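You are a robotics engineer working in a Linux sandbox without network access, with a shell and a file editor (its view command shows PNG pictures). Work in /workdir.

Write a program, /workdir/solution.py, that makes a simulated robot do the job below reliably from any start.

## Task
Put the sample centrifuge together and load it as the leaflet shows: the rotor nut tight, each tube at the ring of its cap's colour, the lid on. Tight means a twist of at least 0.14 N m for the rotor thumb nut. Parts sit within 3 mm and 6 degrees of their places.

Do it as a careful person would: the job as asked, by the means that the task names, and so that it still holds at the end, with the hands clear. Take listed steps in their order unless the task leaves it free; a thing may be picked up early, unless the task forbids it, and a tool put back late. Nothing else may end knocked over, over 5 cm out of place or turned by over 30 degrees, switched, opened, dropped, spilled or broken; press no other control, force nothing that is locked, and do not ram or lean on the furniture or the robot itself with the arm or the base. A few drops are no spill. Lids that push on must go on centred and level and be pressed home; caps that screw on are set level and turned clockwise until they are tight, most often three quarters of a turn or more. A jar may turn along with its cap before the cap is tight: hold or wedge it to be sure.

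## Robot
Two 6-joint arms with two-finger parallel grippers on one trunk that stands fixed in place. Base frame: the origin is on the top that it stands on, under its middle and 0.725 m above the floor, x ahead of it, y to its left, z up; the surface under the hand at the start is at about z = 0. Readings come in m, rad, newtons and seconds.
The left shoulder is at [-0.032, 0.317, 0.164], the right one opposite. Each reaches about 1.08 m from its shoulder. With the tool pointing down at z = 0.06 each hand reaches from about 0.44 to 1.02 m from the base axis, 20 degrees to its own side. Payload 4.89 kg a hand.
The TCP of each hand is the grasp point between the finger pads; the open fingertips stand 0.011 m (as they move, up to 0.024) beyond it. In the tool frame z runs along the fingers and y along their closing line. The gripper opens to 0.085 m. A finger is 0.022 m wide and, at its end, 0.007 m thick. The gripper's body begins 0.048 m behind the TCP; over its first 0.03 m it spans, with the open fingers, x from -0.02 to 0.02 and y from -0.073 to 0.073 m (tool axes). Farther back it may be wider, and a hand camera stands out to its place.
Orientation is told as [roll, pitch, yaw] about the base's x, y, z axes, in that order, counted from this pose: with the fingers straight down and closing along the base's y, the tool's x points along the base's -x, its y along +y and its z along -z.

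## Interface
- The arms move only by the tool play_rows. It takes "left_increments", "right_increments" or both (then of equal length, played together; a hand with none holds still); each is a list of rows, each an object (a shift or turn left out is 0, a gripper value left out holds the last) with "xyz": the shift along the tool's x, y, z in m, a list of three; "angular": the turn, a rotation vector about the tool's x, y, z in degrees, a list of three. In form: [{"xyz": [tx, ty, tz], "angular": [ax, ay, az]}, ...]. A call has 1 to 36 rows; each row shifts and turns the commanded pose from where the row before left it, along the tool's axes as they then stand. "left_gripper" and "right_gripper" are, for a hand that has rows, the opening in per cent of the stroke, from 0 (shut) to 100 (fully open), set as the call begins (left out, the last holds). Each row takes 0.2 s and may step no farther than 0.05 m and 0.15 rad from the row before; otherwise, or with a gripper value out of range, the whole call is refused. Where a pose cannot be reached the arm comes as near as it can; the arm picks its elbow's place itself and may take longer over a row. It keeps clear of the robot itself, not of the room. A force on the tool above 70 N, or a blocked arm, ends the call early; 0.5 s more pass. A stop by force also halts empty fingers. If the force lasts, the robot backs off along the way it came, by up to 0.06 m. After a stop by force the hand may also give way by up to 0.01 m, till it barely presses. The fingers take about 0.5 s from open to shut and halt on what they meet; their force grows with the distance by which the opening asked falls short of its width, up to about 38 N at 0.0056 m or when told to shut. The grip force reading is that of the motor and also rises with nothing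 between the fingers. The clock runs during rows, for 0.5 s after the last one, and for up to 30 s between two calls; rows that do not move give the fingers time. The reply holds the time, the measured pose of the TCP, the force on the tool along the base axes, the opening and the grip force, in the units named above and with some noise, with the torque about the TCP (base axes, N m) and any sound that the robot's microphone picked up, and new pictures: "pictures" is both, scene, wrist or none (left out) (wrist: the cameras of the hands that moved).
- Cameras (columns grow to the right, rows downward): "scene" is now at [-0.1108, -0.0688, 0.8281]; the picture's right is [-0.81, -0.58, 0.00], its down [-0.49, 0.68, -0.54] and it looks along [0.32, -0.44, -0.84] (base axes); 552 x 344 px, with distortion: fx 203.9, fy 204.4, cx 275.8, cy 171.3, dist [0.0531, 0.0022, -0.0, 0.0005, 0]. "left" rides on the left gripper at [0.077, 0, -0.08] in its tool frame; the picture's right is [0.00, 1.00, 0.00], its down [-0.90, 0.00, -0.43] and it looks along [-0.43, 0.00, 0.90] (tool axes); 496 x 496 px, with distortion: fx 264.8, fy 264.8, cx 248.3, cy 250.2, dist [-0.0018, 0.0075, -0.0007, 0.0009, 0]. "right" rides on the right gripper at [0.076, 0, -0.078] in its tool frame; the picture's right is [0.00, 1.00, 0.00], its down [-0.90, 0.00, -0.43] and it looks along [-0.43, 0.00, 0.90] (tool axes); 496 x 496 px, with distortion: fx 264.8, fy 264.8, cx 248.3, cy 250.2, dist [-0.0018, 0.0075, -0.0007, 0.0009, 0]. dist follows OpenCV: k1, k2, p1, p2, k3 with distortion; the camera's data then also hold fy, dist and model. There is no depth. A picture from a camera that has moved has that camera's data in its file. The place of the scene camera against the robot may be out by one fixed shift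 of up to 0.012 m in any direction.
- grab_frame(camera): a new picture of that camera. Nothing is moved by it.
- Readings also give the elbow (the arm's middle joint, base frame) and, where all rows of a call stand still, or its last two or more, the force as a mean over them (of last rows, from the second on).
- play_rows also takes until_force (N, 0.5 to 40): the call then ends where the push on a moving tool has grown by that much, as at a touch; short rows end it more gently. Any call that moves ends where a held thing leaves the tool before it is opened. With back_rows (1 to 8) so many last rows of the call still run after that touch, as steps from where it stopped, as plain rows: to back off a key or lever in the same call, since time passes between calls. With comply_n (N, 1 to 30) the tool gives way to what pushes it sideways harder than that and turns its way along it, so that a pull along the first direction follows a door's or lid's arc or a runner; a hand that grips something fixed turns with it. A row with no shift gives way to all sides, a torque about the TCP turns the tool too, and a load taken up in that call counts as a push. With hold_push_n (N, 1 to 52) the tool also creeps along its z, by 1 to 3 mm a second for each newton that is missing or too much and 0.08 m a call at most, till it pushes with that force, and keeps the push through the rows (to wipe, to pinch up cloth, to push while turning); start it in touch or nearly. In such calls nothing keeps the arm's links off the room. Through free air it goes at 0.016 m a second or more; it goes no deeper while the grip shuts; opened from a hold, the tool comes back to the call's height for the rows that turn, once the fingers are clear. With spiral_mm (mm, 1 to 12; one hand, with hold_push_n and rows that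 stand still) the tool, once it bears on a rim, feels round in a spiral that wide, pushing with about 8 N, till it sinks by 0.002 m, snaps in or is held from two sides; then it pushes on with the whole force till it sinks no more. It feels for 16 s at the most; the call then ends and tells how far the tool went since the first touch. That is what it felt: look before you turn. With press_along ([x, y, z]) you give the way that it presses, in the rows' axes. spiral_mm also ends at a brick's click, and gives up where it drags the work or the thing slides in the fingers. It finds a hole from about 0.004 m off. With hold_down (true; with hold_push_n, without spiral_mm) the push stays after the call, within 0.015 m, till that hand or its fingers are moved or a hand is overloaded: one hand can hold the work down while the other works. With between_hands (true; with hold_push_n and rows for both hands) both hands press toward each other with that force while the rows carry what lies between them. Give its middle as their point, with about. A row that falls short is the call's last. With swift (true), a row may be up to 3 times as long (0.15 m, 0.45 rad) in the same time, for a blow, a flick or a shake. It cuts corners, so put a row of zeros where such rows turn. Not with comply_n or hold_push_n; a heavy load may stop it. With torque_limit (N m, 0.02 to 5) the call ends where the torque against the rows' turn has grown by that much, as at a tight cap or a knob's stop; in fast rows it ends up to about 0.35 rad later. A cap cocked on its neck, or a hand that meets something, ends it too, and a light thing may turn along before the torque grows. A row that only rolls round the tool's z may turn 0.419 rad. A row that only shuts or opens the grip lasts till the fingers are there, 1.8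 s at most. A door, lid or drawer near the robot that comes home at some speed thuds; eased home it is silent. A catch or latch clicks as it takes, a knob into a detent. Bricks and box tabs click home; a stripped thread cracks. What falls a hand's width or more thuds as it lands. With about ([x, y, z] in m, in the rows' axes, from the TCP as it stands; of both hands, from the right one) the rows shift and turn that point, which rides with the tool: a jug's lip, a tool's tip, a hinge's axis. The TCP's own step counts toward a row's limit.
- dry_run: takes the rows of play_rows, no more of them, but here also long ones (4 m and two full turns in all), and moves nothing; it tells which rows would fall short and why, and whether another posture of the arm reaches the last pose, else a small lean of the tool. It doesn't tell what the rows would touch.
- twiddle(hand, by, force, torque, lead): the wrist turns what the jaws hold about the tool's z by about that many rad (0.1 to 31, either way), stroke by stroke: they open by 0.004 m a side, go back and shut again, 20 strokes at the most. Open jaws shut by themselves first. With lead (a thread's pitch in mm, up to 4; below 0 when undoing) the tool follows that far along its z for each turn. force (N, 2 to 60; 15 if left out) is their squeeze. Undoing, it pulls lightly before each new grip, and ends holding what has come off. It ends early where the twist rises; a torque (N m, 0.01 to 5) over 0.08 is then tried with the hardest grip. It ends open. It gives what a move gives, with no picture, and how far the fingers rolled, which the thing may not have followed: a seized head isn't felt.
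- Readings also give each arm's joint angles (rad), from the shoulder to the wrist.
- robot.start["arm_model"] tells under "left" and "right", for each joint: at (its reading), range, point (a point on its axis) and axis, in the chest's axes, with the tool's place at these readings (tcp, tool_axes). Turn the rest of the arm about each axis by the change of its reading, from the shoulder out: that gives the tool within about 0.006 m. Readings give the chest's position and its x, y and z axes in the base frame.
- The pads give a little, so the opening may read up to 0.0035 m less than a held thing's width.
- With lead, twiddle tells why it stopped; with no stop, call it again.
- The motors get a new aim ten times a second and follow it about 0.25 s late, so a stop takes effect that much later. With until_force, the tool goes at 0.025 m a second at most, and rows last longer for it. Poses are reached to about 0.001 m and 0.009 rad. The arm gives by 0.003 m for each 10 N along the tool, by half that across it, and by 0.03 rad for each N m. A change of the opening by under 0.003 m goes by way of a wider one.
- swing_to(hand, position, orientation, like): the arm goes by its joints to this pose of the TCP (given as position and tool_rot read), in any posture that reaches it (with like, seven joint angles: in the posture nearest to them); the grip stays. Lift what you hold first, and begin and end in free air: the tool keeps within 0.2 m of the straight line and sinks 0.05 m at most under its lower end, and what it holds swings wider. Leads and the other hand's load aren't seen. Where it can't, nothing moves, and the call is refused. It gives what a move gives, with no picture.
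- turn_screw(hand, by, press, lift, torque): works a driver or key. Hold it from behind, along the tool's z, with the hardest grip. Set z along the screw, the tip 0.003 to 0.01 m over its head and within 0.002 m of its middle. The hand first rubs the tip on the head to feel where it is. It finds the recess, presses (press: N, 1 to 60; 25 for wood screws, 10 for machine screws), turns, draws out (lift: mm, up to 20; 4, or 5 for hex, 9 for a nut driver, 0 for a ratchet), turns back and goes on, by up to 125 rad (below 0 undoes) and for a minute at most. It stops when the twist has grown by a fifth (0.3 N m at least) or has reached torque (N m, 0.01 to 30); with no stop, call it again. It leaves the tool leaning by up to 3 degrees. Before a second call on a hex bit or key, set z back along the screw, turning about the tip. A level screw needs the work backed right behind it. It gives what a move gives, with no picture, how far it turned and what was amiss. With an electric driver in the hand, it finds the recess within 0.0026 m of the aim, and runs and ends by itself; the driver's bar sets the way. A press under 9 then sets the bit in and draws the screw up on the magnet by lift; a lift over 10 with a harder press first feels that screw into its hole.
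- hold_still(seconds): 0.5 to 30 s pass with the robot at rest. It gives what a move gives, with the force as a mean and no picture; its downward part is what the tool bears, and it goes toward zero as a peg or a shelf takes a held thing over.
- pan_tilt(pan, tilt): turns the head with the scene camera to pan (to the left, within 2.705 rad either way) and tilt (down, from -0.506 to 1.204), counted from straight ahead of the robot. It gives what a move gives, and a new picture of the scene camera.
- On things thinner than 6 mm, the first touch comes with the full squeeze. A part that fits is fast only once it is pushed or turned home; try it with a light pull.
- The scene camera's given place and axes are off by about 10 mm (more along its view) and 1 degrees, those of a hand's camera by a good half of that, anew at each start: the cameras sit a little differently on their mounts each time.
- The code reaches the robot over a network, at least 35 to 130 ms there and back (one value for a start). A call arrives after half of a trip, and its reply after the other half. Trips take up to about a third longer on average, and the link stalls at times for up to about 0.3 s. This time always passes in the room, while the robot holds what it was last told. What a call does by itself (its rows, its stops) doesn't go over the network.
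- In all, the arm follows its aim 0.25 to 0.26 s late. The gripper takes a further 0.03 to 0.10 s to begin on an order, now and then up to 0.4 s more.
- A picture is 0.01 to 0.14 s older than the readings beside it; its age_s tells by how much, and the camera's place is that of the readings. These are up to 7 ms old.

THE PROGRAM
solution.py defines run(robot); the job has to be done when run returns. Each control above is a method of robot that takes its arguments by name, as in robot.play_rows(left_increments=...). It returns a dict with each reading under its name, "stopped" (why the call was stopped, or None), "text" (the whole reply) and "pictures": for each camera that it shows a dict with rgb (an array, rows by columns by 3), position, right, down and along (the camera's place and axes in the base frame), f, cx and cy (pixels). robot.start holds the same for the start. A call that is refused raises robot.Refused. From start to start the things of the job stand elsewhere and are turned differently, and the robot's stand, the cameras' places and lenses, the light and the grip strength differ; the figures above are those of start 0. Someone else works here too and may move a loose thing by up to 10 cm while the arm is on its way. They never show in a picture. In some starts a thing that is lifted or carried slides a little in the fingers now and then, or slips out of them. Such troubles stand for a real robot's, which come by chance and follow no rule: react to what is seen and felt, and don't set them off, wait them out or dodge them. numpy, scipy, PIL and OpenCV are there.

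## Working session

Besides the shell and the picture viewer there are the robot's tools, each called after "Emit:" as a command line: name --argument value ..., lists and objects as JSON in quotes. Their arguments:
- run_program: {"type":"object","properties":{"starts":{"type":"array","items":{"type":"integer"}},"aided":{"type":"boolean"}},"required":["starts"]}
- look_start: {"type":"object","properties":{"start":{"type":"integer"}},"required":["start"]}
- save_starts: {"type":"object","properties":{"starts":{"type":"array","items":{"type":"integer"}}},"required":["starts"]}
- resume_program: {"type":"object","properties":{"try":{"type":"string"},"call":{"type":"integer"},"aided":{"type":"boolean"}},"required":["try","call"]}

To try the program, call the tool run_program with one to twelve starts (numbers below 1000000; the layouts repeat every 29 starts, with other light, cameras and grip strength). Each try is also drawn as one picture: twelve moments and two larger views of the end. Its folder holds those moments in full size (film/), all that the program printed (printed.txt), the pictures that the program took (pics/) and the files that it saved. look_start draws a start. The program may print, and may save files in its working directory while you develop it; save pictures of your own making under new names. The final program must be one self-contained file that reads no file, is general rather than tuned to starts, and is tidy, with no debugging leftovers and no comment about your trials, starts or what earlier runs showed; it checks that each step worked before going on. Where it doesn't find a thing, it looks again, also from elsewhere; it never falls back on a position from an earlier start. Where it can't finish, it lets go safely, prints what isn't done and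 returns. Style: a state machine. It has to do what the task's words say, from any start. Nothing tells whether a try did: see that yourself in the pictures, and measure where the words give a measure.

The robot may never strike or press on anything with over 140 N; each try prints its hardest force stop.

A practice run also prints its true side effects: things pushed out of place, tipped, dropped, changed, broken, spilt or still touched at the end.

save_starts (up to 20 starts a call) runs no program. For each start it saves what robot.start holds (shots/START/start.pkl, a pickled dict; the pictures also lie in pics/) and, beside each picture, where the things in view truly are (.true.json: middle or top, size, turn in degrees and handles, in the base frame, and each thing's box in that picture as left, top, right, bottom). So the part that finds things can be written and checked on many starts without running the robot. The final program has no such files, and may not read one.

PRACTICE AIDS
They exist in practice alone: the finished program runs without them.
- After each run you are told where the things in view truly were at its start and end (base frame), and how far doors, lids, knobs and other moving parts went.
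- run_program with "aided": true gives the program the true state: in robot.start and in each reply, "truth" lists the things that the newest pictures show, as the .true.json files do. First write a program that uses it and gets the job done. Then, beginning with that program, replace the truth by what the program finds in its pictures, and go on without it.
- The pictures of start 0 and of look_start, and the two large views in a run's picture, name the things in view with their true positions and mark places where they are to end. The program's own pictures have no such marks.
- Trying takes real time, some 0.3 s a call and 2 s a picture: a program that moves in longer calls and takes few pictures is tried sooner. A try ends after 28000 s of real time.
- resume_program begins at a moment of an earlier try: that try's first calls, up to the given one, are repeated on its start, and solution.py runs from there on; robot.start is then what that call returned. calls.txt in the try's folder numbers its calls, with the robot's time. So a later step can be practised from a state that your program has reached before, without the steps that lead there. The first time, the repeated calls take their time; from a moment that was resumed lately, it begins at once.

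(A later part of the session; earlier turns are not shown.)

```bash
cd /workdir; cat src/a_head.py src/b_arm.py
```

```text
"""Assemble and load the sample centrifuge with two arms.

The leaflet's order is rotor, clamp washer, thumb nut, six buckets, six tubes, lid.
A state machine (class Job) takes each part through find, grip, carry, fit and check.
All places come from the hand cameras, whose mounts are calibrated on the rotor first.
Lengths are in metres, angles in radians.
"""
import functools
import heapq
import itertools
import math
from collections import Counter
from dataclasses import dataclass
from enum import Enum, auto
from typing import NamedTuple

import cv2
import numpy as np
from scipy.ndimage import distance_transform_edt, label, maximum_filter
from scipy.optimize import least_squares, linear_sum_assignment
from scipy.spatial.transform import Rotation

HANDS = ("left", "right")
UP = np.array([0.0, 0.0, 1.0])
NO_BALLS = np.empty((0, 4))


# ---------------------------------------------------------------- poses and arms

STROKE = 0.085
TIP = 0.0235                                    # fingertips beyond the TCP, when half shut or less
PAD = 0.011                                     # half the width of a finger
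LENS = np.array([0.077, 0.0, -0.08])            # hand camera in the tool frame


class Pose(NamedTuple):
    """A tool pose with a level closing line; a positive pitch brings the camera on top."""
    p: np.ndarray
    yaw: float = 0.0
    pitch: float = 0.0

    @property
    def axes(self):
        cy, sy = math.cos(self.yaw), math.sin(self.yaw)
        cp, sp = math.cos(self.pitch), math.sin(self.pitch)
        return np.array([[-cy * cp, -sy, -cy * sp], [-sy * cp, cy, -sy * sp], [sp, 0.0, -cp]])

    @property
    def frame(self):
        return Place(self.p, self.axes)

    def shifted(self, by):
        return self._replace(p=self.p + by)

    def at_height(self, z):
        return self._replace(p=point(self.p, z))


class Place(NamedTuple):
    """Where a thing is: its origin (of a part, the middle of its underside), and its axes as columns."""
    origin: np.ndarray
    axes: np.ndarray

    @classmethod
    def upright(cls, xy, z, yaw=0.0):
        return cls(point(xy, z), Rotation.from_rotvec(yaw * UP).as_matrix())

    @property
    def yaw(self):
        return bearing(self.axes[:, 0])

    def at(self, local):
        """Points of the part in the frame that the place is given in."""
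        return np.asarray(local) @ self.axes.T + self.origin

    def within(self, frame):
        return Place((self.origin - frame.origin) @ frame.axes, frame.axes.T @ self.axes)

    def carried_by(self, frame):
        return Place(frame.at(self.origin), frame.axes @ self.axes)

    def changed(self, change, pivot=0.0):
        """Shifted along its own axes, and turned about them at the height of the pivot."""
        axes = self.axes @ Rotation.from_rotvec(change[3:]).as_matrix()
        return Place(self.at(change[:3] + pivot * UP) - pivot * axes[:, 2], axes)


def point(xy, z):
    return np.array([xy[0], xy[1], z], float)


def heading(angle):
    return np.array([math.cos(angle), math.sin(angle), 0.0])


def bearing(vector):
    return math.atan2(vector[1], vector[0])


def wrap(angle, period=2 * math.pi):
    return (angle + period / 2) % period - period / 2


def apart(a, b):
    """Level distance between two points."""
    return math.hypot(a[0] - b[0], a[1] - b[1])


def ramp(value, low, high):
    """0 at low and 1 at high, with a straight line between."""
    return float(np.clip((value - low) / (high - low), 0, 1))


def chain(start, end, radius, count):
    """Balls (x, y, z, radius) strung along a line."""
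    balls = np.empty((count, 4))
    balls[:, :3] = start + np.linspace(0, 1, count)[:, None] * np.subtract(end, start)
    balls[:, 3] = radius
    return balls


def ball_gap(a, b):
    """The smallest gap between two sets of balls."""
    distance = np.linalg.norm(a[:, None, :3] - b[None, :, :3], axis=2)
    return float((distance - a[:, None, 3] - b[None, :, 3]).min())


def hidden(eye, points, balls):
    """Which points lie behind one of the balls, as seen from the eye."""
    rays = points - eye
    length = np.linalg.norm(rays, axis=1, keepdims=True)
    centres = balls[:, :3] - eye
    ahead = (rays / length) @ centres.T
    along = np.clip(ahead, 0, length)
    return ((centres ** 2).sum(1) - 2 * along * ahead + along ** 2 < balls[:, 3] ** 2).any(axis=1)


def placed(balls, pose):
    """Balls given in the tool frame, in the base frame."""
    return np.column_stack([balls[:, :3] @ pose.axes.T + pose.p, balls[:, 3]])


class Body(NamedTuple):
    """An arm in one pose, as balls."""
    shoulder: np.ndarray
    links: np.ndarray
    hand: np.ndarray
    fingers: np.ndarray
    roll: float
    aside: np.ndarray           # the way that the shoulder housing points

    @property
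    def balls(self):
        return np.vstack(self[:4])


class Arm:
    """Inverse kinematics of one arm in its elbow-up posture. The two arms mirror each other."""
    SHOULDER_Z, UPPER, FORE, OFFSET, WRIST, TOOL = 0.164, 0.425, 0.392, 0.134, 0.1, 0.242
    HAND = np.array([[0, 0, -0.115, 0.042], [0, 0, -0.155, 0.042], [0, 0, -0.2, 0.042],
                     [0.082, 0, -0.097, 0.027], [0.055, 0, -0.12, 0.018], [-0.04, 0, -0.095, 0.021],
                     [0, 0, -0.07, 0.024], [0, 0.04, -0.068, 0.023], [0, -0.04, -0.068, 0.023]])

    def __init__(self, name, model):
        self.side = 1.0 if name == "right" else -1.0
        self.foot = point(model["point"][0], 0.0)
        self.column = chain(self.foot + 0.005 * UP, self.foot + 0.18 * UP, 0.075, 6)

    def azimuth(self, pose):
        """Bearing and distance of the wrist from the arm's own axis."""
        wrist = pose.p - self.TOOL * pose.axes[:, 2] - self.foot
        return bearing(wrist), math.hypot(wrist[0], wrist[1])

    def body(self, pose, opening=STROKE):
        """The arm's balls in this pose, or None if the joints do not allow it."""
        axes = pose.axes
        along = axes[:, 2]
        wrist = pose.p - self.TOOL * along
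        direction, radius = self.azimuth(pose)
        if radius < self.OFFSET + 0.015:
            return None
        ahead = heading(direction - self.side * math.asin(self.OFFSET / radius))
        aside = self.side * np.array([-ahead[1], ahead[0], 0.0])
        pitching = math.hypot(along @ ahead, along[2])
        if pitching < 0.35 or along[2] > 0.05:
            return None
        stub = (-along[2] * ahead + (along @ ahead) * UP) / pitching
        hub = self.foot + self.SHOULDER_Z * UP
        knuckle = wrist - self.WRIST * stub
        out, up = (knuckle - hub) @ ahead, knuckle[2] - self.SHOULDER_Z
        span = math.hypot(out, up)
        if not 0.159 < span < 0.795:
            return None
        fold = math.acos((self.UPPER ** 2 + span ** 2 - self.FORE ** 2) / (2 * self.UPPER * span))
        lean = math.atan2(out, up) - fold
        roll = math.atan2(stub @ axes[:, 1], -stub @ axes[:, 0])
        if lean < -1.55 or abs(roll) > 2.9:
            return None
        elbow = hub + self.UPPER * (math.sin(lean) * ahead + math.cos(lean) * UP)
        shoulder = np.vstack([chain(hub + 0.04 * aside, hub + 0.158 * aside, 0.061, 4),
                              chain(hub + 0.138 * aside, elbow + 0.138 * aside, 0.052, 10)])
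        links = np.vstack([chain(elbow + 0.02 * aside, elbow + 0.15 * aside, 0.07, 4),
                           chain(elbow + 0.007 * aside, knuckle - 0.127 * aside, 0.041, 10),
                           chain(knuckle - 0.147 * aside, knuckle, 0.042, 4),
                           chain(knuckle, wrist + 0.01 * stub, 0.043, 3),
                           chain(wrist, wrist - 0.025 * along, 0.043, 2)])
        half = opening / 2
        finger = np.array([[0, half + 0.003, TIP - 0.008, 0.01], [0, half + 0.005, 0, 0.012],
                           [0, half + 0.01, -0.02, 0.015], [0, half + 0.013, -0.042, 0.02]])
        fingers = np.vstack([finger, finger * [1, -1, 1, 1]])
        return Body(shoulder, links, placed(self.HAND, pose), placed(fingers, pose), roll, aside)

    def reach(self, lean, bend):
        """How far out and up these angles of the shoulder and the elbow put a tool that points down."""
        out = self.UPPER * math.sin(lean) + self.FORE * math.sin(lean + bend) + self.WRIST
        return out, self.SHOULDER_Z + self.UPPER * math.cos(lean) + self.FORE * math.cos(lean + bend) - self.TOOL

    def tucked(self, turn, roll):
        """The tool pose and the joint angles of the arm drawn in close, for these angles of its first and last joint."""
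        lean, bend = -0.75, 1.9
        out, z = self.reach(lean, bend)
        ahead, aside = heading(self.side * turn), heading(self.side * (turn + math.pi / 2))
        pose = Pose(point(self.foot + out * ahead + self.OFFSET * aside, z), wrap(self.side * (turn - roll)))
        return pose, [turn, lean, 0.0, bend, lean + bend, math.pi / 2, roll]

    def self_gap(self, body, load):
        """Gap between the wrist, hand or load and this arm's own column and upper arm."""
        outer = np.vstack([body.links[-5:], body.hand, body.fingers, load])
        return ball_gap(outer, np.vstack([self.column, body.shoulder]))

    def guard_gap(self, balls):
        """Gap to the rounded disc about this arm's foot that the controller keeps the arms out of."""
        out = np.linalg.norm(balls[:, :2] - self.foot[:2], axis=1) - 0.085
        off = np.abs(balls[:, 2] - 0.053) - 0.011
        return float((np.hypot(np.maximum(out, 0), np.maximum(off, 0)) - balls[:, 3]).min()) - 0.017

    def sweep(self, start, end, step):
        """Poses from start to end that swing round the arm's axis instead of cutting across it."""
        ends = []
        for pose in (start, end):
            direction, radius = self.azimuth(pose)
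            direction = wrap(direction)
            plane = direction - self.side * math.asin(min(1.0, self.OFFSET / radius))
            yaw = plane + wrap(pose.yaw - plane)
            ends.append(np.array([direction, radius, pose.p[2], yaw, pose.pitch]))
        change = np.abs(ends[1] - ends[0])
        length = math.hypot(change[0] * max(ends[0][1], ends[1][1]), *change[1:3])
        count = math.ceil(max((length + self.TOOL * (change[4] + change[3] * abs(end.pitch))) / step,
                              math.hypot(*change[3:]) / (3.2 * step), 1))
        poses = []
        for direction, radius, z, yaw, pitch in np.linspace(*ends, count + 1)[1:]:
            tool = self.TOOL * Pose(UP, yaw, pitch).axes[:, 2]
            poses.append(Pose(point(self.foot + radius * heading(direction) + tool, z), yaw, pitch))
        return poses
```

```bash
cd /workdir; cat src/g_plan.py
```

```text
# ---------------------------------------------------------------- planning grips

YAWS = np.radians(np.arange(-180, 180, 15))
SLACK = 0.02            # how much wider than the part the fingers open
CARRY_Z = 0.19          # z of a carried part's underside over the centrifuge
STEEP = 1.22            # the largest pitch at which a hand can stand a part down


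class Plan(NamedTuple):
    """How to take a part. One that is not direct has to be set down and taken anew."""
    cost: float
    hand: str
    thing: Thing
    pose: Pose
    direct: bool


def girth(thing, yaw):
    """A part's width between the fingers; a lying one can also be taken by its two ends."""
    endwise = thing.lying and abs(heading(yaw) @ thing.place.axes[:, 2]) < 0.5
    return thing.kind.height if endwise else thing.kind.width


def opening_for(thing, yaw):
    return girth(thing, yaw) + (SLACK / 2 if thing.lying else SLACK)


def can_stand_up(thing, pose):
    """Whether a hand that takes the part in this pose can turn it upright over the bench."""
    return -pose.axes[:, 2] @ thing.place.axes[:, 2] > math.cos(STEEP)


def grip_pose(thing, yaw, pitch):
    """The tool pose with the pads round the part's grip and their corners clear of what is under it.

    A lying part that the hand could not stand up is taken by its middle.
    """
    kind = thing.kind
    across, _, along = Pose(UP, yaw, pitch).axes.T
    hold = kind.hold if can_stand_up(thing, Pose(UP, yaw, pitch)) else kind.height / 2
    tip = thing.place.at(hold * UP) + kind.bite * along
    lean = abs(across[2])
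    too_low = max(0.0, max(thing.place.origin[2] + kind.floor, 0.0) + 0.002 - (tip[2] - PAD * lean))
    aside = min(0.007, too_low / lean) if lean > 0.1 else 0.0
    tip += math.copysign(aside, pitch) * across + (too_low - aside * lean) / along[2] * along
    return Pose(tip - TIP * along, yaw, pitch)


def grip_poses(thing, yaw, pitch):
    """The proper grip, and makeshifts for a part that is up against something; each with its cost.

    A steep grip on a flat part may stop short, and a lying part that is only moved may be taken near an end.
    """
    kind, pose = thing.kind, grip_pose(thing, yaw, pitch)
    yield 0.0, pose
    if kind in (WASHER, NUT) and abs(pitch) > 0.7:
        for short in (0.004, 0.008, 0.011):
            yield 600 * short, pose.shifted(math.copysign(short, pitch) * heading(yaw))
    if thing.lying and girth(thing, yaw) == kind.width and not can_stand_up(thing, pose):
        for share in (-0.33, 0.33):
            yield 2.0, pose.shifted(share * kind.height * heading(yaw))


def fingertips(pose):
    """The point midway between the fingertips."""
    return pose.p + TIP * pose.axes[:, 2]


def fingertip_z(pose):
    """Height of the lowest corner of the fingers."""
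    return fingertips(pose)[2] - PAD * abs(math.sin(pose.pitch))


def backed_off(pose, by=0.07):
    """The pose from which the hand looks at a part before it goes in: straight down, or if steep along its fingers."""
    return pose.shifted(by * (UP if abs(pose.pitch) < 0.55 else -pose.axes[:, 2]))


def lifted(pose, thing):
    return pose.shifted(0.115 * UP) if thing.kind is TUBE and not thing.lying else backed_off(pose)


def held_as(thing, pose):
    """The part's place in the frame of a tool that has shut on it."""
    place = thing.place
    if thing.kind is not ROTOR and not thing.lying:
        place = Place.upright(thing.xy, place.origin[2], pose.yaw)
    held = place.within(pose.frame)
    return held._replace(origin=held.origin - (0, held.at(thing.kind.height / 2 * UP)[1], 0))


def upright_pitch(held):
    """The tool's pitch at which the held part is upright."""
    x, y, z = held.axes[:, 2]
    return math.atan2(x, -z) if abs(y) < 0.5 else math.pi / 2


def steepest(kind):
    """The largest pitch at which a hand can fit a part."""
    return STEEP if kind.lies else 0.5


def put_pose(held, origin, yaw, lean=0.0):
    """The tool pose that has the held part at this point, upright or leaning."""
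    pitch = upright_pitch(held)
    pose = Pose(origin, yaw, pitch - math.copysign(lean, pitch))
    return pose.shifted(-pose.axes @ held.origin)


def resting(kind, held):
    """How a held part can be set down: the z of its origin, and its lean."""
    low, high = (-0.5, 0.5) if kind is TUBE else (-0.85, STEEP)
    return kind.lies if kind.lies and not low < upright_pitch(held) < high else (kind.stands, 0.0)


def seat_yaws(kind, held, seat):
    """Tool yaws for a seat, the best first: the slot on the tang, or the fingers along the circle of rings."""
    if kind is ROTOR:
        return seat.yaw - bearing(put_pose(held, UP, 0.0).axes @ held.axes[:, 0]) + np.array([0, math.pi])
    if kind in (BUCKET, TUBE):
        return seat.yaw + np.add.outer((0, math.pi), (0, -0.35, 0.35)).ravel()
    return YAWS


class Planner:
    """Chooses the hand and the poses for taking a part and for putting it down."""
    PITCHES = ((0.0,), (0.17, -0.17, 0.35, -0.35), (0.09, 0.26, -0.26, 0.44, -0.44, 0.52, -0.52),
               (0.6, -0.6, 0.68, -0.68, 0.76, -0.76, 0.85, 0.95))

    def __init__(self, scout):
        self.scout, self.rig, self.room = scout, scout.rig, scout.room
        self.failures = []          # the grips (hand, pose) that did not work

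    def strain(self, hand, pose, gap):
        """The cost of a pose that leaves this gap."""
        arm = self.rig.arms[hand]
        body = arm.body(pose)
        low = body.hand[body.hand[:, 2] - body.hand[:, 3] < 0.052]
        over_clutter = ramp(self.scout.clearance(low[:, :2]).min(initial=1.0), 0.025, 0.0)
        return (2 * ramp(gap, 0.03, 0.0) + 15 * ramp(gap, Rig.SAFE, 0.0) + 0.1 * abs(body.roll) + 4 * over_clutter
                + (5 if pose.pitch > 0 else 7) * abs(pose.pitch) + ramp(arm.azimuth(pose)[1], 0.65, 0.9))

    def doubt(self, hand, pose):
        """The cost of a grip for being like those that failed, or for having its fingers in the same places."""
        cost = 0.0
        for side, failed in self.failures:
            off, turn = apart(fingertips(pose), fingertips(failed)), pose.yaw - failed.yaw
            unlike = math.hypot(wrap(turn), 2 * (pose.pitch - failed.pitch), 15 * off)
            if side == hand and off < 0.04:
                cost += 1 + 5 * ramp(unlike, 0.6, 0.0) + 15 * (unlike < 0.1)
            if off < 0.012 and abs(wrap(turn, math.pi)) < 0.1:
                cost += 4
        return cost

    def grip_cost(self, hand, thing, pose):
        """The cost of taking a thing in this pose, or None if that cannot be done."""
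        rig, opening, up = self.rig, opening_for(thing, pose.yaw), lifted(pose, thing)
        gap = rig.gap(hand, pose, opening, NO_BALLS, [thing], low=True) if opening < STROKE else -1.0
        if gap > 0:
            gap = min(gap, rig.gap(hand, up, opening, balls_of(thing.kind, held_as(thing, pose)), [thing], low=True),
                      rig.gap(hand, backed_off(pose, 0.03), opening, NO_BALLS, [thing], low=True))
        if gap <= 0 or not rig.can_make_way(hand, [pose, up], opening):
            return None
        cramped = rig.gap(hand, pose.shifted(CARRY_Z * UP), thing.kind.width, NO_BALLS) < Rig.SAFE
        pads = fingertips(pose) + np.outer((1, -1), (opening / 2 + 0.004) * pose.axes[:, 1])
        cluttered = ramp(self.scout.clearance(pads).min(), 0.012, 0.0) if pads[0, 2] < 0.03 else 0.0
        return self.strain(hand, pose, gap) + (2 + 8 * thing.lying) * cluttered + 1.5 * cramped + self.doubt(hand, pose)

    def grips(self, hand, thing, pitches):
        """Feasible grip poses, each with its cost. Their bearings count from a lying part's axis or the nearest foot."""
        foot = min((arm.foot for arm in self.rig.arms.values()), key=lambda foot: apart(foot, thing.xy))
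        yaws = wrap(bearing(thing.place.axes[:, 2]) + YAWS[::6] if thing.lying else bearing(thing.xy - foot[:2]) + YAWS)
        for pitch, yaw in itertools.product(pitches, yaws):
            for extra, pose in grip_poses(thing, yaw, pitch):
                cost = self.grip_cost(hand, thing, pose)
                if cost is not None:
                    yield cost + extra, pose

    def puts(self, hand, kind, held, origin, yaws, height, lean=0.0):
        """Feasible poses that put a held part at a point, coming down from this height, each with its cost."""
        load = balls_of(kind, held)
        for yaw in yaws:
            pose = put_pose(held, origin, yaw, lean)
            seated = [self.room.base] if origin[2] > 0.03 else []
            gap = self.rig.gap(hand, pose, kind.width + SLACK, load, seated, low=True)
            if gap > 0:
                over = pose.shifted((height - origin[2]) * UP)
                gap = min(gap, *(self.rig.gap(hand, each, kind.width + SLACK, load, seated, low=True)
                                 for each in ([over] if seated else [over, backed_off(pose)])))
            if gap > 0:
                yield self.strain(hand, pose, gap), pose

    def fits(self, hand, kind, held, seat):
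        """Feasible poses that put a held part on its seat, each with its cost."""
        if abs(upright_pitch(held)) < steepest(kind):
            for cost, pose in self.puts(hand, kind, held, seat.origin, seat_yaws(kind, held, seat), CARRY_Z):
                yield cost + (kind in (BUCKET, TUBE)) * 0.4 * abs(wrap(pose.yaw - seat.yaw)), pose

    def plans(self, thing, seat, pitches):
        """For each hand its cheapest grip that also serves at the seat, and its cheapest one with set-downs."""
        kind = thing.kind
        for hand in self.scout.hands:
            grips = sorted(self.grips(hand, thing, pitches), key=lambda grip: grip[0])
            hopeless = set()
            for cost, pose in grips:
                held = held_as(thing, pose)
                pitch = round(upright_pitch(held), 2)
                if abs(pitch) < steepest(kind) - 0.1 and pitch not in hopeless:
                    fits = [each for each, _ in self.fits(hand, kind, held, seat)]
                    if fits:
                        yield Plan(cost + min(fits), hand, thing, pose, True)
                        break
                    if kind is not ROTOR:
                        hopeless.add(pitch)
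            if grips and (thing.lying or kind is not TUBE):
                yield min((Plan(cost + (16 if resting(kind, held_as(thing, pose))[1] else 7), hand, thing, pose, False)
                           for cost, pose in grips), key=lambda plan: plan.cost)

    def best(self, things, seat):
        """The cheapest plan for one of these things, or None; the hand leans only as far as it has to."""
        plans = []
        for pitches, enough in zip(self.PITCHES, (4, 7, 10, 0)):
            plans += [plan for thing in things for plan in self.plans(thing, seat, pitches)]
            if any(plan.cost < enough for plan in plans):
                break
        return min(plans, key=lambda plan: plan.cost, default=None)

    def bare_spots(self, near, seat, size):
        """Points of bare bench with this much room, the roomy ones on the way to the seat first."""
        spots = self.scout.cells * (1, 1, 0)
        spare = self.scout.clearance(spots) - size
        costs = (np.linalg.norm(spots - near, axis=1) + np.linalg.norm(spots - seat.origin, axis=1)
                 - 10 * np.minimum(spare, 0.04))
        chosen = []
        for index in np.argsort(costs):
            if spare[index] > 0.012 and all(apart(spots[index], other) > 0.03 for other in chosen):
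                chosen.append(spots[index])
        return chosen

    def set_downs(self, hand, kind, held, seat):
        """Poses that put a held part where it can be taken better: on bare bench, an upright tube in the rack."""
        room, (z, lean) = self.room, resting(kind, held)
        racked = kind is TUBE and not lean
        spots = (list(filter(room.vacant, room.holes[::-1])) if racked
                 else self.bare_spots(self.rig.pose(hand).p, seat, kind.radius))
        for spot in spots:
            puts = sorted(self.puts(hand, kind, held, point(spot, z), YAWS[::2], 0.08, lean), key=lambda put: put[0])
            for cost, pose in puts[:None if lean else 1]:
                thing = Thing(kind, held.carried_by(pose.frame), 1.0)
                balls = balls_of(kind, thing.place)
                if racked or (cost < 5 + 7 * abs(pose.pitch) and room.thing_gap(balls) > 0.02
                              and (self.scout.clearance(balls) - balls[:, 3]).min() > 0.008
                              and any(plan.cost < (14 if lean else 4)
                                      for plan in self.plans(thing, seat, (-0.44, 0.85) if lean else (0.0,)))):
                    yield pose
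```

```bash
cd /workdir; cat src/h_job.py
```

```text
# ---------------------------------------------------------------- the job

class State(Enum):
    BEGIN = auto()
    UNFOLD = auto()
    LOCATE = auto()
    CALIBRATE = auto()
    MEASURE = auto()
    SURVEY = auto()
    CHOOSE = auto()
    SEARCH = auto()
    INSPECT = auto()
    APPROACH = auto()
    GRIP = auto()
    SET_DOWN = auto()
    CARRY = auto()
    FIT = auto()
    TIGHTEN = auto()
    CHECK = auto()
    RECOVER = auto()
    FINISH = auto()
    END = auto()


class Step(NamedTuple):
    kind: Kind
    ring: int = 0

    def __str__(self):
        return f"{self.kind.name} {self.ring + 1}" if self.kind.count > 1 else self.kind.name


class Job:
    """The state machine. Each state is a method that returns the next state or raises Trouble."""
    PATIENCE = 12       # how often a state may come up within one step; choosing and approaching, thrice that
    KNOCKS = 2          # how often a move through free air may meet something
    TWIST = 0.3         # N m for the nut, which needs 0.14

    def __init__(self, robot):
        self.room = Room()
        self.rig = Rig(robot, self.room)
        self.scout = Scout(self.rig)
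        self.planner = Planner(self.scout)
        self.steps = [Step(kind, ring) for kind in KINDS[1:] for ring in range(kind.count)]
        self.visits = Counter()
        self.unseen = None
        self.calibrated = []
        self.rotor = None           # the rotor's place on the spindle
        self.ring_colours = []
        self.plan = None
        self.hand = None
        self.held = None            # the held part's place in the tool frame
        self.goal = None
        self.misplaced = 0          # how many of the best set-downs to pass over, as they failed
        self.tight = False          # whether the nut has taken the twist
        self.losses = {kind: [] for kind in KINDS}      # where parts went missing
        self.letdowns = []          # where a close look did not show this step's part
        self.failed = None          # the state in which the last trouble came up

    def run(self):
        state = State.BEGIN
        while state is not State.END:
            self.visits[state] += 1
            patience = self.PATIENCE * (3 if state in (State.CHOOSE, State.APPROACH) else 1)
            if self.visits[state] > patience or self.rig.knocks > self.KNOCKS:
                state = State.FINISH
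            try:
                state = getattr(self, state.name.lower())()
            except Exception as trouble:
                print(f"{state.name.lower()}: {trouble}")
                self.failed, state = state, State.END if state is State.FINISH else State.RECOVER
        print("Not done: " + ", ".join(map(str, self.steps)) if self.steps else "Done: the centrifuge is loaded and shut.")

    @property
    def kind(self):
        return self.steps[0].kind

    @property
    def colour(self):
        return self.ring_colours[self.steps[0].ring] if self.kind is TUBE else ""

    def seat(self):
        """Where the present step's part belongs."""
        kind, ring = self.steps[0]
        if kind is ROTOR:
            return Place.upright(self.room.base.xy, kind.sits, self.room.base.place.yaw)
        if kind in (BUCKET, TUBE):
            return Place.upright(self.rotor.at(ring_middles()[ring]), kind.sits, self.rotor.yaw + RING_ANGLES[ring])
        return Place.upright(self.rotor.origin, kind.sits)

    def on_bench(self, thing):
        room = self.room
        return apart(thing.xy, room.base.xy) > 0.09 and thing.xy[0] < room.back - 0.1 and thing.xy[1] > room.wall

    def note_loss(self, xy):
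        self.losses[self.kind] = [*(old for old in self.losses[self.kind][-2:] if apart(old, xy) > 0.02), xy]

    def holds(self):
        slimmest = min([self.kind.width, *(2 * radius for radius, _, _ in self.kind.flanks)])
        return slimmest - 0.005 < self.rig.width(self.hand) < girth(self.plan.thing, self.plan.pose.yaw) + 0.005

    def take_up(self, held):
        self.held = held
        self.rig.loads[self.hand] = NO_BALLS if held is None else balls_of(self.kind, held)

    def let_go(self, slack=SLACK):
        self.rig.play(self.hand, [], girth(self.plan.thing, self.plan.pose.yaw) + slack, rest=3)
        self.take_up(None)

    # getting to know the bench

    def begin(self):
        """See in the first pictures how far the bench goes to the right."""
        room, start = self.room, self.rig.robot.start
        scene = start["pictures"]["scene"]
        walls = side_wall([self.rig.view_of("right", start)]), side_wall([View(scene, camera_of(scene))])
        room.wall = walls[0] or (walls[1] or room.wall) + 0.03
        return State.UNFOLD

    def unfold(self):
        """Bring both arms into the posture for which all moves are planned."""
        for hand in HANDS:
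            self.rig.unfold(hand)
        return State.LOCATE

    def locate(self):
        """Find the rotor and the centrifuge roughly, with the cameras as they are given."""
        room, scout = self.room, self.scout
        self.unseen = np.where(scout.cells[:, 1] < room.wall + 1.1, 1.0, 0.1)
        found = {thing.kind: thing for thing in scout.search({BASE: 1, ROTOR: 1}, self.unseen, 10)}
        if len(found) < 2:
            raise Trouble("the centrifuge and its rotor were not both found")
        room.base, room.things = found[BASE], [found[ROTOR]]
        room.clutter, room.back = 0.11, room.base.xy[0] + 0.38
        return State.CALIBRATE

    def calibrate(self):
        """Calibrate both hand cameras; after three rounds one has to do."""
        for hand in HANDS:
            if hand not in self.calibrated and self.scout.calibrate(hand, self.room.things[0].place):
                self.calibrated.append(hand)
        if len(self.calibrated) < (2 if self.visits[State.CALIBRATE] < 3 else 1):
            raise Trouble("the pictures of the rotor do not agree")
        self.scout.hands = self.calibrated
        return State.MEASURE

    def measure(self):
        """Measure the spindle and the turn of its tang."""
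        room, scout = self.room, self.scout
        fresh = self.visits[State.MEASURE] > 1 or self.plan is not None
        found = scout.search({BASE: 1}, scout.interest(room.base.xy, 0.15), 5, [] if fresh else scout.views)
        if not found:
            raise Trouble("the centrifuge was not found")
        room.base = found[0]
        room.base.place = scout.spindle()
        room.back = room.base.xy[0] + 0.39
        room.wall = side_wall([view for view in scout.views if view.hand in scout.hands]) or room.base.xy[1] - 0.545
        self.rig.stops = None
        return State.CHOOSE if self.plan else State.SURVEY

    def survey(self):
        """Map all the parts, as things to take and as things to keep clear of."""
        room, scout = self.room, self.scout
        unseen = np.maximum(self.unseen, 0.15) * scout.interest(room.base.xy, 0.56)
        found = scout.search({kind: kind.count for kind in KINDS[1:]}, unseen, 12, scout.views, self.on_bench)
        room.things = []
        for thing in found:
            room.add(thing)
        room.clutter = 0.045
        self.visits.clear()
        return State.CHOOSE

    # taking a part

    def candidates(self):
        return [thing for thing in self.room.things if (thing.kind, thing.colour) == (self.kind, self.colour)]

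    def choose(self):
        """Plan the grip. Things for which there is none are looked at again."""
        things = self.candidates()
        plan = self.planner.best([thing for thing in things if thing.sure], self.seat())
        if plan is None:
            return State.INSPECT if things else State.SEARCH
        self.plan, self.hand = plan, plan.hand
        return State.APPROACH

    def search(self):
        """Look for a missing part, standing or fallen: round where it was last, then all over the bench.

        Finds that a close look has let down are passed over; clear ones get another chance every few rounds.
        """
        room, scout, rounds = self.room, self.scout, self.visits[State.SEARCH]
        near = self.losses[self.kind] if rounds % 3 else []
        unseen = np.max([scout.interest(xy, 0.13) for xy in near] or [scout.interest(room.base.xy, 0.6)], axis=0)
        finders = find, functools.partial(find_lying, odds=scout.odds)

        def accept(thing):
            letdowns = sum(apart(thing.xy, xy) < 0.01 for xy in self.letdowns)
            return (thing.colour == self.colour and self.on_bench(thing) and room.vacant(thing.xy)
                    and letdowns <= thing.sure * (1 + rounds // 4)
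                    and min((apart(thing.xy, xy) for xy in near), default=0) < 0.3)

        for thing in scout.search({self.kind: 1}, unseen, 5 if near else 10, accept=accept, finders=finders):
            room.add(thing)
        return State.CHOOSE

    def inspect(self):
        """Settle by close pictures whether a doubtful find is the part."""
        thing = min(self.candidates(), key=lambda each: (each.sure, -each.score))
        try:
            place = self.scout.confirm(thing)
        except NoWay:
            place = None
        self.room.remove(thing)
        if place is None:
            self.letdowns.append(thing.xy)
        else:
            self.room.add(Thing(thing.kind, place, 1.0, thing.colour))
        return State.CHOOSE

    def approach(self):
        """Look at the part from just above it. The hand goes in only if the part is where the plan has it."""
        _, hand, thing, pose, _ = self.plan
        onward = [backed_off(pose, 0.04), backed_off(pose, 0.02), pose, lifted(pose, thing)]
        view = self.rig.look_from(hand, backed_off(pose), opening_for(thing, pose.yaw), onward)
        place = self.scout.spot(self.scout.note(view), thing)
        self.room.remove(thing)
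        if place is None:
            self.note_loss(thing.xy)
            self.letdowns.append(thing.xy)
            self.planner.failures.append((hand, pose))
            return State.SEARCH
        moved, thing.place = apart(place.origin, thing.place.origin), place
        self.room.add(thing)
        grips = [grip for grip in self.planner.grips(hand, thing, [pose.pitch]) if abs(wrap(grip[1].yaw - pose.yaw)) < 0.12]
        if moved > 0.006 or not grips:
            return State.CHOOSE
        _, self.goal = min(grips, key=lambda grip: grip[0])
        return State.GRIP

    def grip(self):
        rig, hand, thing = self.rig, self.hand, self.plan.thing
        for left in (0.007, 0.0):
            lag = np.maximum(rig.aim[hand].origin - rig.pose(hand).p, (-1, -1, -0.001))
            if rig.slide(hand, backed_off(self.goal, left).shifted(0.9 * lag), 0.005, until_force=5, rest=1)["stopped"]:
                rig.slide(hand, backed_off(self.goal))
                raise Trouble(f"the fingers met something on their way to the {thing.kind.name}")
        before = rig.pose(hand)
        rig.play(hand, [], 0.0, rest=4)
        if not self.holds():
            self.let_go()
            rig.slide(hand, backed_off(self.goal))
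            raise Trouble(f"the {thing.kind.name} was not between the fingers")
        self.room.remove(thing)
        if thing.kind is TUBE and not thing.lying:
            self.room.holes.append(thing.xy)
        self.take_up(held_as(thing, before._replace(p=rig.pose(hand).p)))
        if rig.slide(hand, lifted(self.goal, thing), 0.015, rest=1)["stopped"] or not self.holds():
            raise Trouble(f"the {thing.kind.name} did not come up")
        self.visits[State.CARRY] = self.visits[State.FIT] = 0
        return State.CARRY if self.plan.direct else State.SET_DOWN

    def look_at_load(self, poses, height):
        """Take the held part to this height over the first reachable of these poses, and measure how it sits."""
        for pose in poses:
            over = pose.shifted((height - self.held.carried_by(pose.frame).origin[2]) * UP)
            try:
                view = self.rig.look_from(self.hand, over, then=[pose])
            except NoWay:
                continue
            if not self.holds():
                raise Trouble(f"the {self.kind.name} is no longer in the fingers")
            seen = in_hand(view, self.kind, self.held)
            if seen.match > 0.4:
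                self.take_up(seen.place)
            elif height == CARRY_Z:
                raise Trouble(f"the {self.kind.name} does not show as it was taken")
            return pose, view
        raise NoWay(f"no way was found to put the {self.kind.name} down")

    def lower(self, pose, force):
        """Lower the hand till it touches or is just under this pose. Returns how far above the pose it is."""
        reply = self.rig.slide(self.hand, pose.shifted(-0.001 * UP), 0.003, until_force=force, rest=1)
        if not self.holds():
            raise Trouble(f"the {self.kind.name} is no longer in the fingers: {reply['stopped']}")
        return self.rig.pose(self.hand).p[2] - pose.p[2]

    def set_down(self):
        """Put the held part down, at worst where it was, to take it anew with a grip that serves better."""
        kind, planned, thing = self.kind, self.held, self.plan.thing
        poses = self.planner.set_downs(self.hand, kind, planned, self.seat())
        back = put_pose(planned, thing.place.origin, self.plan.pose.yaw, thing.lying and kind.lies[1])
        pose, _ = self.look_at_load(
            itertools.chain(itertools.islice(poses, self.misplaced, self.misplaced + 8), [back]), 0.08)
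        if pose is back:
            self.planner.failures.append((self.hand, self.plan.pose))
        place = planned.carried_by(pose.frame)
        pose = put_pose(self.held, place.origin, pose.yaw, place.axes[2, 2] < 0.5 and kind.lies[1])
        self.misplaced += 3
        if self.rig.gap(self.hand, pose, kind.width + SLACK, low=True) < -0.003:
            raise Trouble(f"the {kind.name} has slid too far to be put down here")
        self.release(pose)
        self.misplaced = 0
        return State.CHOOSE

    def release(self, pose):
        """Lower the held part by touch to about this pose, and leave it there."""
        rig, hand, kind = self.rig, self.hand, self.kind
        rig.slide(hand, pose.shifted(0.05 * UP), 0.015)
        spare = min(0.03, fingertip_z(pose) - 0.001)
        if self.lower(pose.shifted(-spare * UP), 3) - spare > 0.01:
            raise Trouble(f"something is where the {kind.name} was to go")
        thing = Thing(kind, at_rest(kind, self.held.carried_by(rig.frame(hand))), 1.0, self.colour)
        self.let_go()
        self.room.add(thing)
        rig.slide(hand, backed_off(rig.pose(hand)), 0.015)

    # fitting a part

    def carry(self):
        """Bring the part over its seat, and measure both in one picture."""
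        kind = self.kind
        fits = sorted(self.planner.fits(self.hand, kind, self.held, self.seat()), key=lambda each: each[0])
        if not fits or self.visits[State.CARRY] > 3:
            return State.SET_DOWN
        retries = (self.visits[State.CARRY] - 1) % max(len(fits), 1)
        pose, view = self.look_at_load([pose for _, pose in fits[retries:] + fits[:retries]], CARRY_Z)
        if kind not in (ROTOR, LID):
            self.find_rotor(view)
        seat = self.seat()
        yaws = seat_yaws(kind, self.held, seat) if kind is ROTOR else [pose.yaw]
        self.goal = put_pose(self.held, seat.origin, min(yaws, key=lambda yaw: abs(wrap(yaw - pose.yaw))))
        if self.rig.gap(self.hand, self.goal, kind.width, skip=[self.room.base], low=True) < 0.002:
            raise Trouble(f"the {kind.name} sits too far askew in the fingers")
        return State.FIT

    def find_rotor(self, view):
        """Measure the mounted rotor anew; it has some play on the tang, and the centrifuge may have been moved."""
        def measured(guess):
            return max((fit([view], ROTOR, guess.changed(np.array([0, 0, 0, 0, 0, turn])), (0.002, 0.002, 0, 0, 0, 0.03))
                        for turn in (0.0, 0.05, -0.05)), key=lambda each: each.match)

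        seen = measured(self.rotor)
        if seen.match < 0.4:
            moved = [measured(Place.upright(thing.xy, ROTOR.sits, self.rotor.yaw + wrap(thing.place.yaw - self.rotor.yaw, math.pi)))
                     for thing in find(view, ROTOR, self.rotor.origin, 0.13, ROTOR.sits)[:1]]
            if not moved or moved[0].match < 0.6:
                raise Trouble("the rotor does not show where it was")
            seen = moved[0]
        self.rotor = seen.place
        self.room.base.place = self.room.base.place._replace(origin=point(seen.place.origin, 0.0))

    def fit(self):
        """Lower the part onto its seat, feeling for the hole or the tang where it catches."""
        rig, hand, kind, goal = self.rig, self.hand, self.kind, self.goal
        goal = goal.shifted(rig.settle(hand, goal.shifted((kind.enters - kind.sits + 0.004) * UP), self.held.origin))
        if kind is BUCKET:
            goal = goal.shifted(max(0.0, ROTOR_TOP + 0.0025 - fingertip_z(goal)) * UP)
        push = {"press_along": (-UP @ goal.axes).tolist(), "hold_push_n": 9}
        short = self.lower(goal, 7)
        for turn in (0.0, 0.0, 0.06, -0.06) if kind is ROTOR else (0.0,):
            if short > 0.004:
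                if turn:
                    rig.slide(hand, put_pose(self.held, self.seat().origin + (short + 0.003) * UP, goal.yaw + turn), 0.003)
                rig.play(hand, [], rest=5, spiral_mm=3, **push)
                short = self.lower(rig.pose(hand).at_height(goal.p[2]), 7)
        if short > 0.004:
            raise Trouble(f"the {kind.name} stays {1000 * short:.0f} mm above its seat")
        if kind is LID:
            rig.play(hand, [], rest=6, **push)
            rig.slide(hand, rig.pose(hand).at_height(goal.p[2] + short))
        self.let_go(0.012)
        rig.slide(hand, rig.pose(hand).shifted(0.075 * UP), 0.015)
        self.tight = False
        return State.CHECK

    def tighten(self):
        """Spin the nut down with the wrist till it takes the twist."""
        rig = self.rig
        middle = point(self.rotor.origin, NUT_TIGHT + 0.0075 + TIP)
        turns = []
        for hand in self.scout.hands:
            gaps = [rig.gap(hand, Pose(middle, yaw), 0.05, skip=[self.room.base], low=True) for yaw in YAWS]
            turns += [(self.planner.strain(hand, Pose(middle, yaw), gap) + np.mean(np.less(gaps, 0)) * 3, hand, yaw)
                      for yaw, gap in zip(YAWS, gaps) if gap > Rig.SAFE]
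        if not turns:
            raise Trouble("no hand reaches the nut")
        _, self.hand, yaw = min(turns)
        pose = Pose(middle, yaw)
        self.find_rotor(rig.look_from(self.hand, pose.shifted(0.07 * UP), NUT.width + SLACK, [pose]))
        pose = Pose(point(self.rotor.origin, middle[2]), yaw)
        pose = pose.shifted(rig.settle(self.hand, pose.shifted(0.025 * UP)))
        for _ in range(6):
            if rig.slide(self.hand, pose, 0.005, until_force=6)["stopped"]:
                raise Trouble("the fingers met something beside the nut")
            reply = rig.call("twiddle", self.hand, hand=self.hand, by=25, force=15, torque=self.TWIST, lead=1.25)
            if rig.width(self.hand) < NUT.width:
                raise Trouble("the nut is not between the fingers")
            if "twist" in (reply["stopped"] or ""):
                rig.slide(self.hand, rig.pose(self.hand).shifted(0.07 * UP), 0.015)
                self.tight, self.visits[State.CHECK] = True, 0
                return State.CHECK
            pose = Pose(point(rig.pose(self.hand).p, middle[2]), rig.pose(self.hand).yaw)
        raise Trouble("the nut turns without getting tight")

    def check(self):
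        """See in a picture that the part is home."""
        kind, seat = self.kind, self.seat()
        views = self.scout.views_over(self.hand, seat.at(kind.height * UP), self.visits[State.CHECK] > 1)
        if kind is ROTOR:
            home = self.check_rotor(views[0])
        else:
            if kind is not LID:
                self.find_rotor(views[0])
            heights = [kind.sits] if kind is not NUT else [NUT_TIGHT] if self.tight else np.linspace(NUT.sits, NUT_TIGHT, 3)
            home = any(is_home(views, kind, Place.upright(self.seat().origin, z), self.colour) for z in heights)
        if not home:
            self.tight = False
            raise Trouble(f"the {kind.name} does not show in its place")
        if kind is NUT and not self.tight:
            return State.TIGHTEN
        if kind is LID:
            self.room.add(Thing(LID, seat, 1.0))
        self.steps.pop(0)
        self.visits.clear()
        self.letdowns = []
        return State.CHOOSE if self.steps else State.FINISH

    def check_rotor(self, view):
        """Whether the rotor sits level and low on the spindle. Reads the colours of its rings."""
        for thing in find(view, ROTOR, self.room.base.xy, 0.01, ROTOR.sits)[:1]:
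            seen = fit([view], ROTOR, thing.place, (0.002, 0.002, 0.004, 0.03, 0.03, 0.05))
            if seen.match > 0.6 and abs(seen.place.origin[2] - ROTOR.sits) < 0.003:
                self.rotor = Place.upright(seen.place.origin, ROTOR.sits, seen.place.yaw)
                rims = [band(view, self.rotor.at(middle), 0.0145, 0.0165) for middle in ring_middles()]
                shares = [[tinted(rim, colour).mean() for colour in COLOURS] for rim in rims]
                self.ring_colours = [COLOURS[index] for index in linear_sum_assignment(
                    np.repeat(shares, 2, axis=1), maximize=True)[1] // 2]
                return True
        return False

    # trouble and the end

    def rise(self):
        """Lift the working hand straight up, clear of what it was at."""
        rig, hand = self.rig, self.hand
        pose = rig.pose(hand)
        lowest = min([pose.p[2] - TIP, *(placed(rig.loads[hand], pose)[:, 2] - 0.01)])
        for rise in np.arange(CARRY_Z - lowest, 0.0, -0.02):
            if rig.gap(hand, pose.shifted(rise * UP), rig.width(hand)) > Rig.SAFE:
                rig.slide(hand, pose.shifted(rise * UP), 0.015, rest=1)
                break

    def recover(self):
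        """Get clear, see what the fingers hold, and take up the step again from there."""
        self.visits[State.RECOVER] -= 1
        if self.failed in (State.LOCATE, State.CALIBRATE):
            return State.LOCATE
        if self.failed in (State.MEASURE, State.SURVEY) or self.hand is None:
            return self.failed
        if self.failed is State.RECOVER:
            return State.FINISH
        dropped = self.held is not None and not self.holds()
        here = self.rig.pose(self.hand).p[:2]
        if dropped or self.failed is State.CHECK:
            self.note_loss(here)
        if dropped:
            self.let_go()
        self.rise()
        if self.held is not None:
            return State.SET_DOWN if self.failed is State.SET_DOWN else State.CARRY
        if dropped:
            return State.CHECK if apart(here, self.seat().origin) < 0.04 else State.SEARCH
        if self.failed is State.TIGHTEN or self.failed is State.CHECK and self.visits[State.CHECK] % 3:
            return State.CHECK
        if self.failed in (State.APPROACH, State.GRIP):
            self.planner.failures.append((self.hand, self.plan.pose))
        return State.SEARCH if self.failed is State.CHECK else State.CHOOSE

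    def finish(self):
        """Put what is still held back where it was taken, and take both hands clear."""
        rig = self.rig
        if self.held is not None:
            rig.travel(self.hand, lifted(self.plan.pose, self.plan.thing))
            self.release(self.plan.pose)
        for hand in HANDS:
            if rig.pose(hand).p[2] < 0.33:
                rig.retire(hand, rig.rests_clear_of(hand, rig.balls(rig.other(hand))))
        return State.END


def run(robot):
    Job(robot).run()
```

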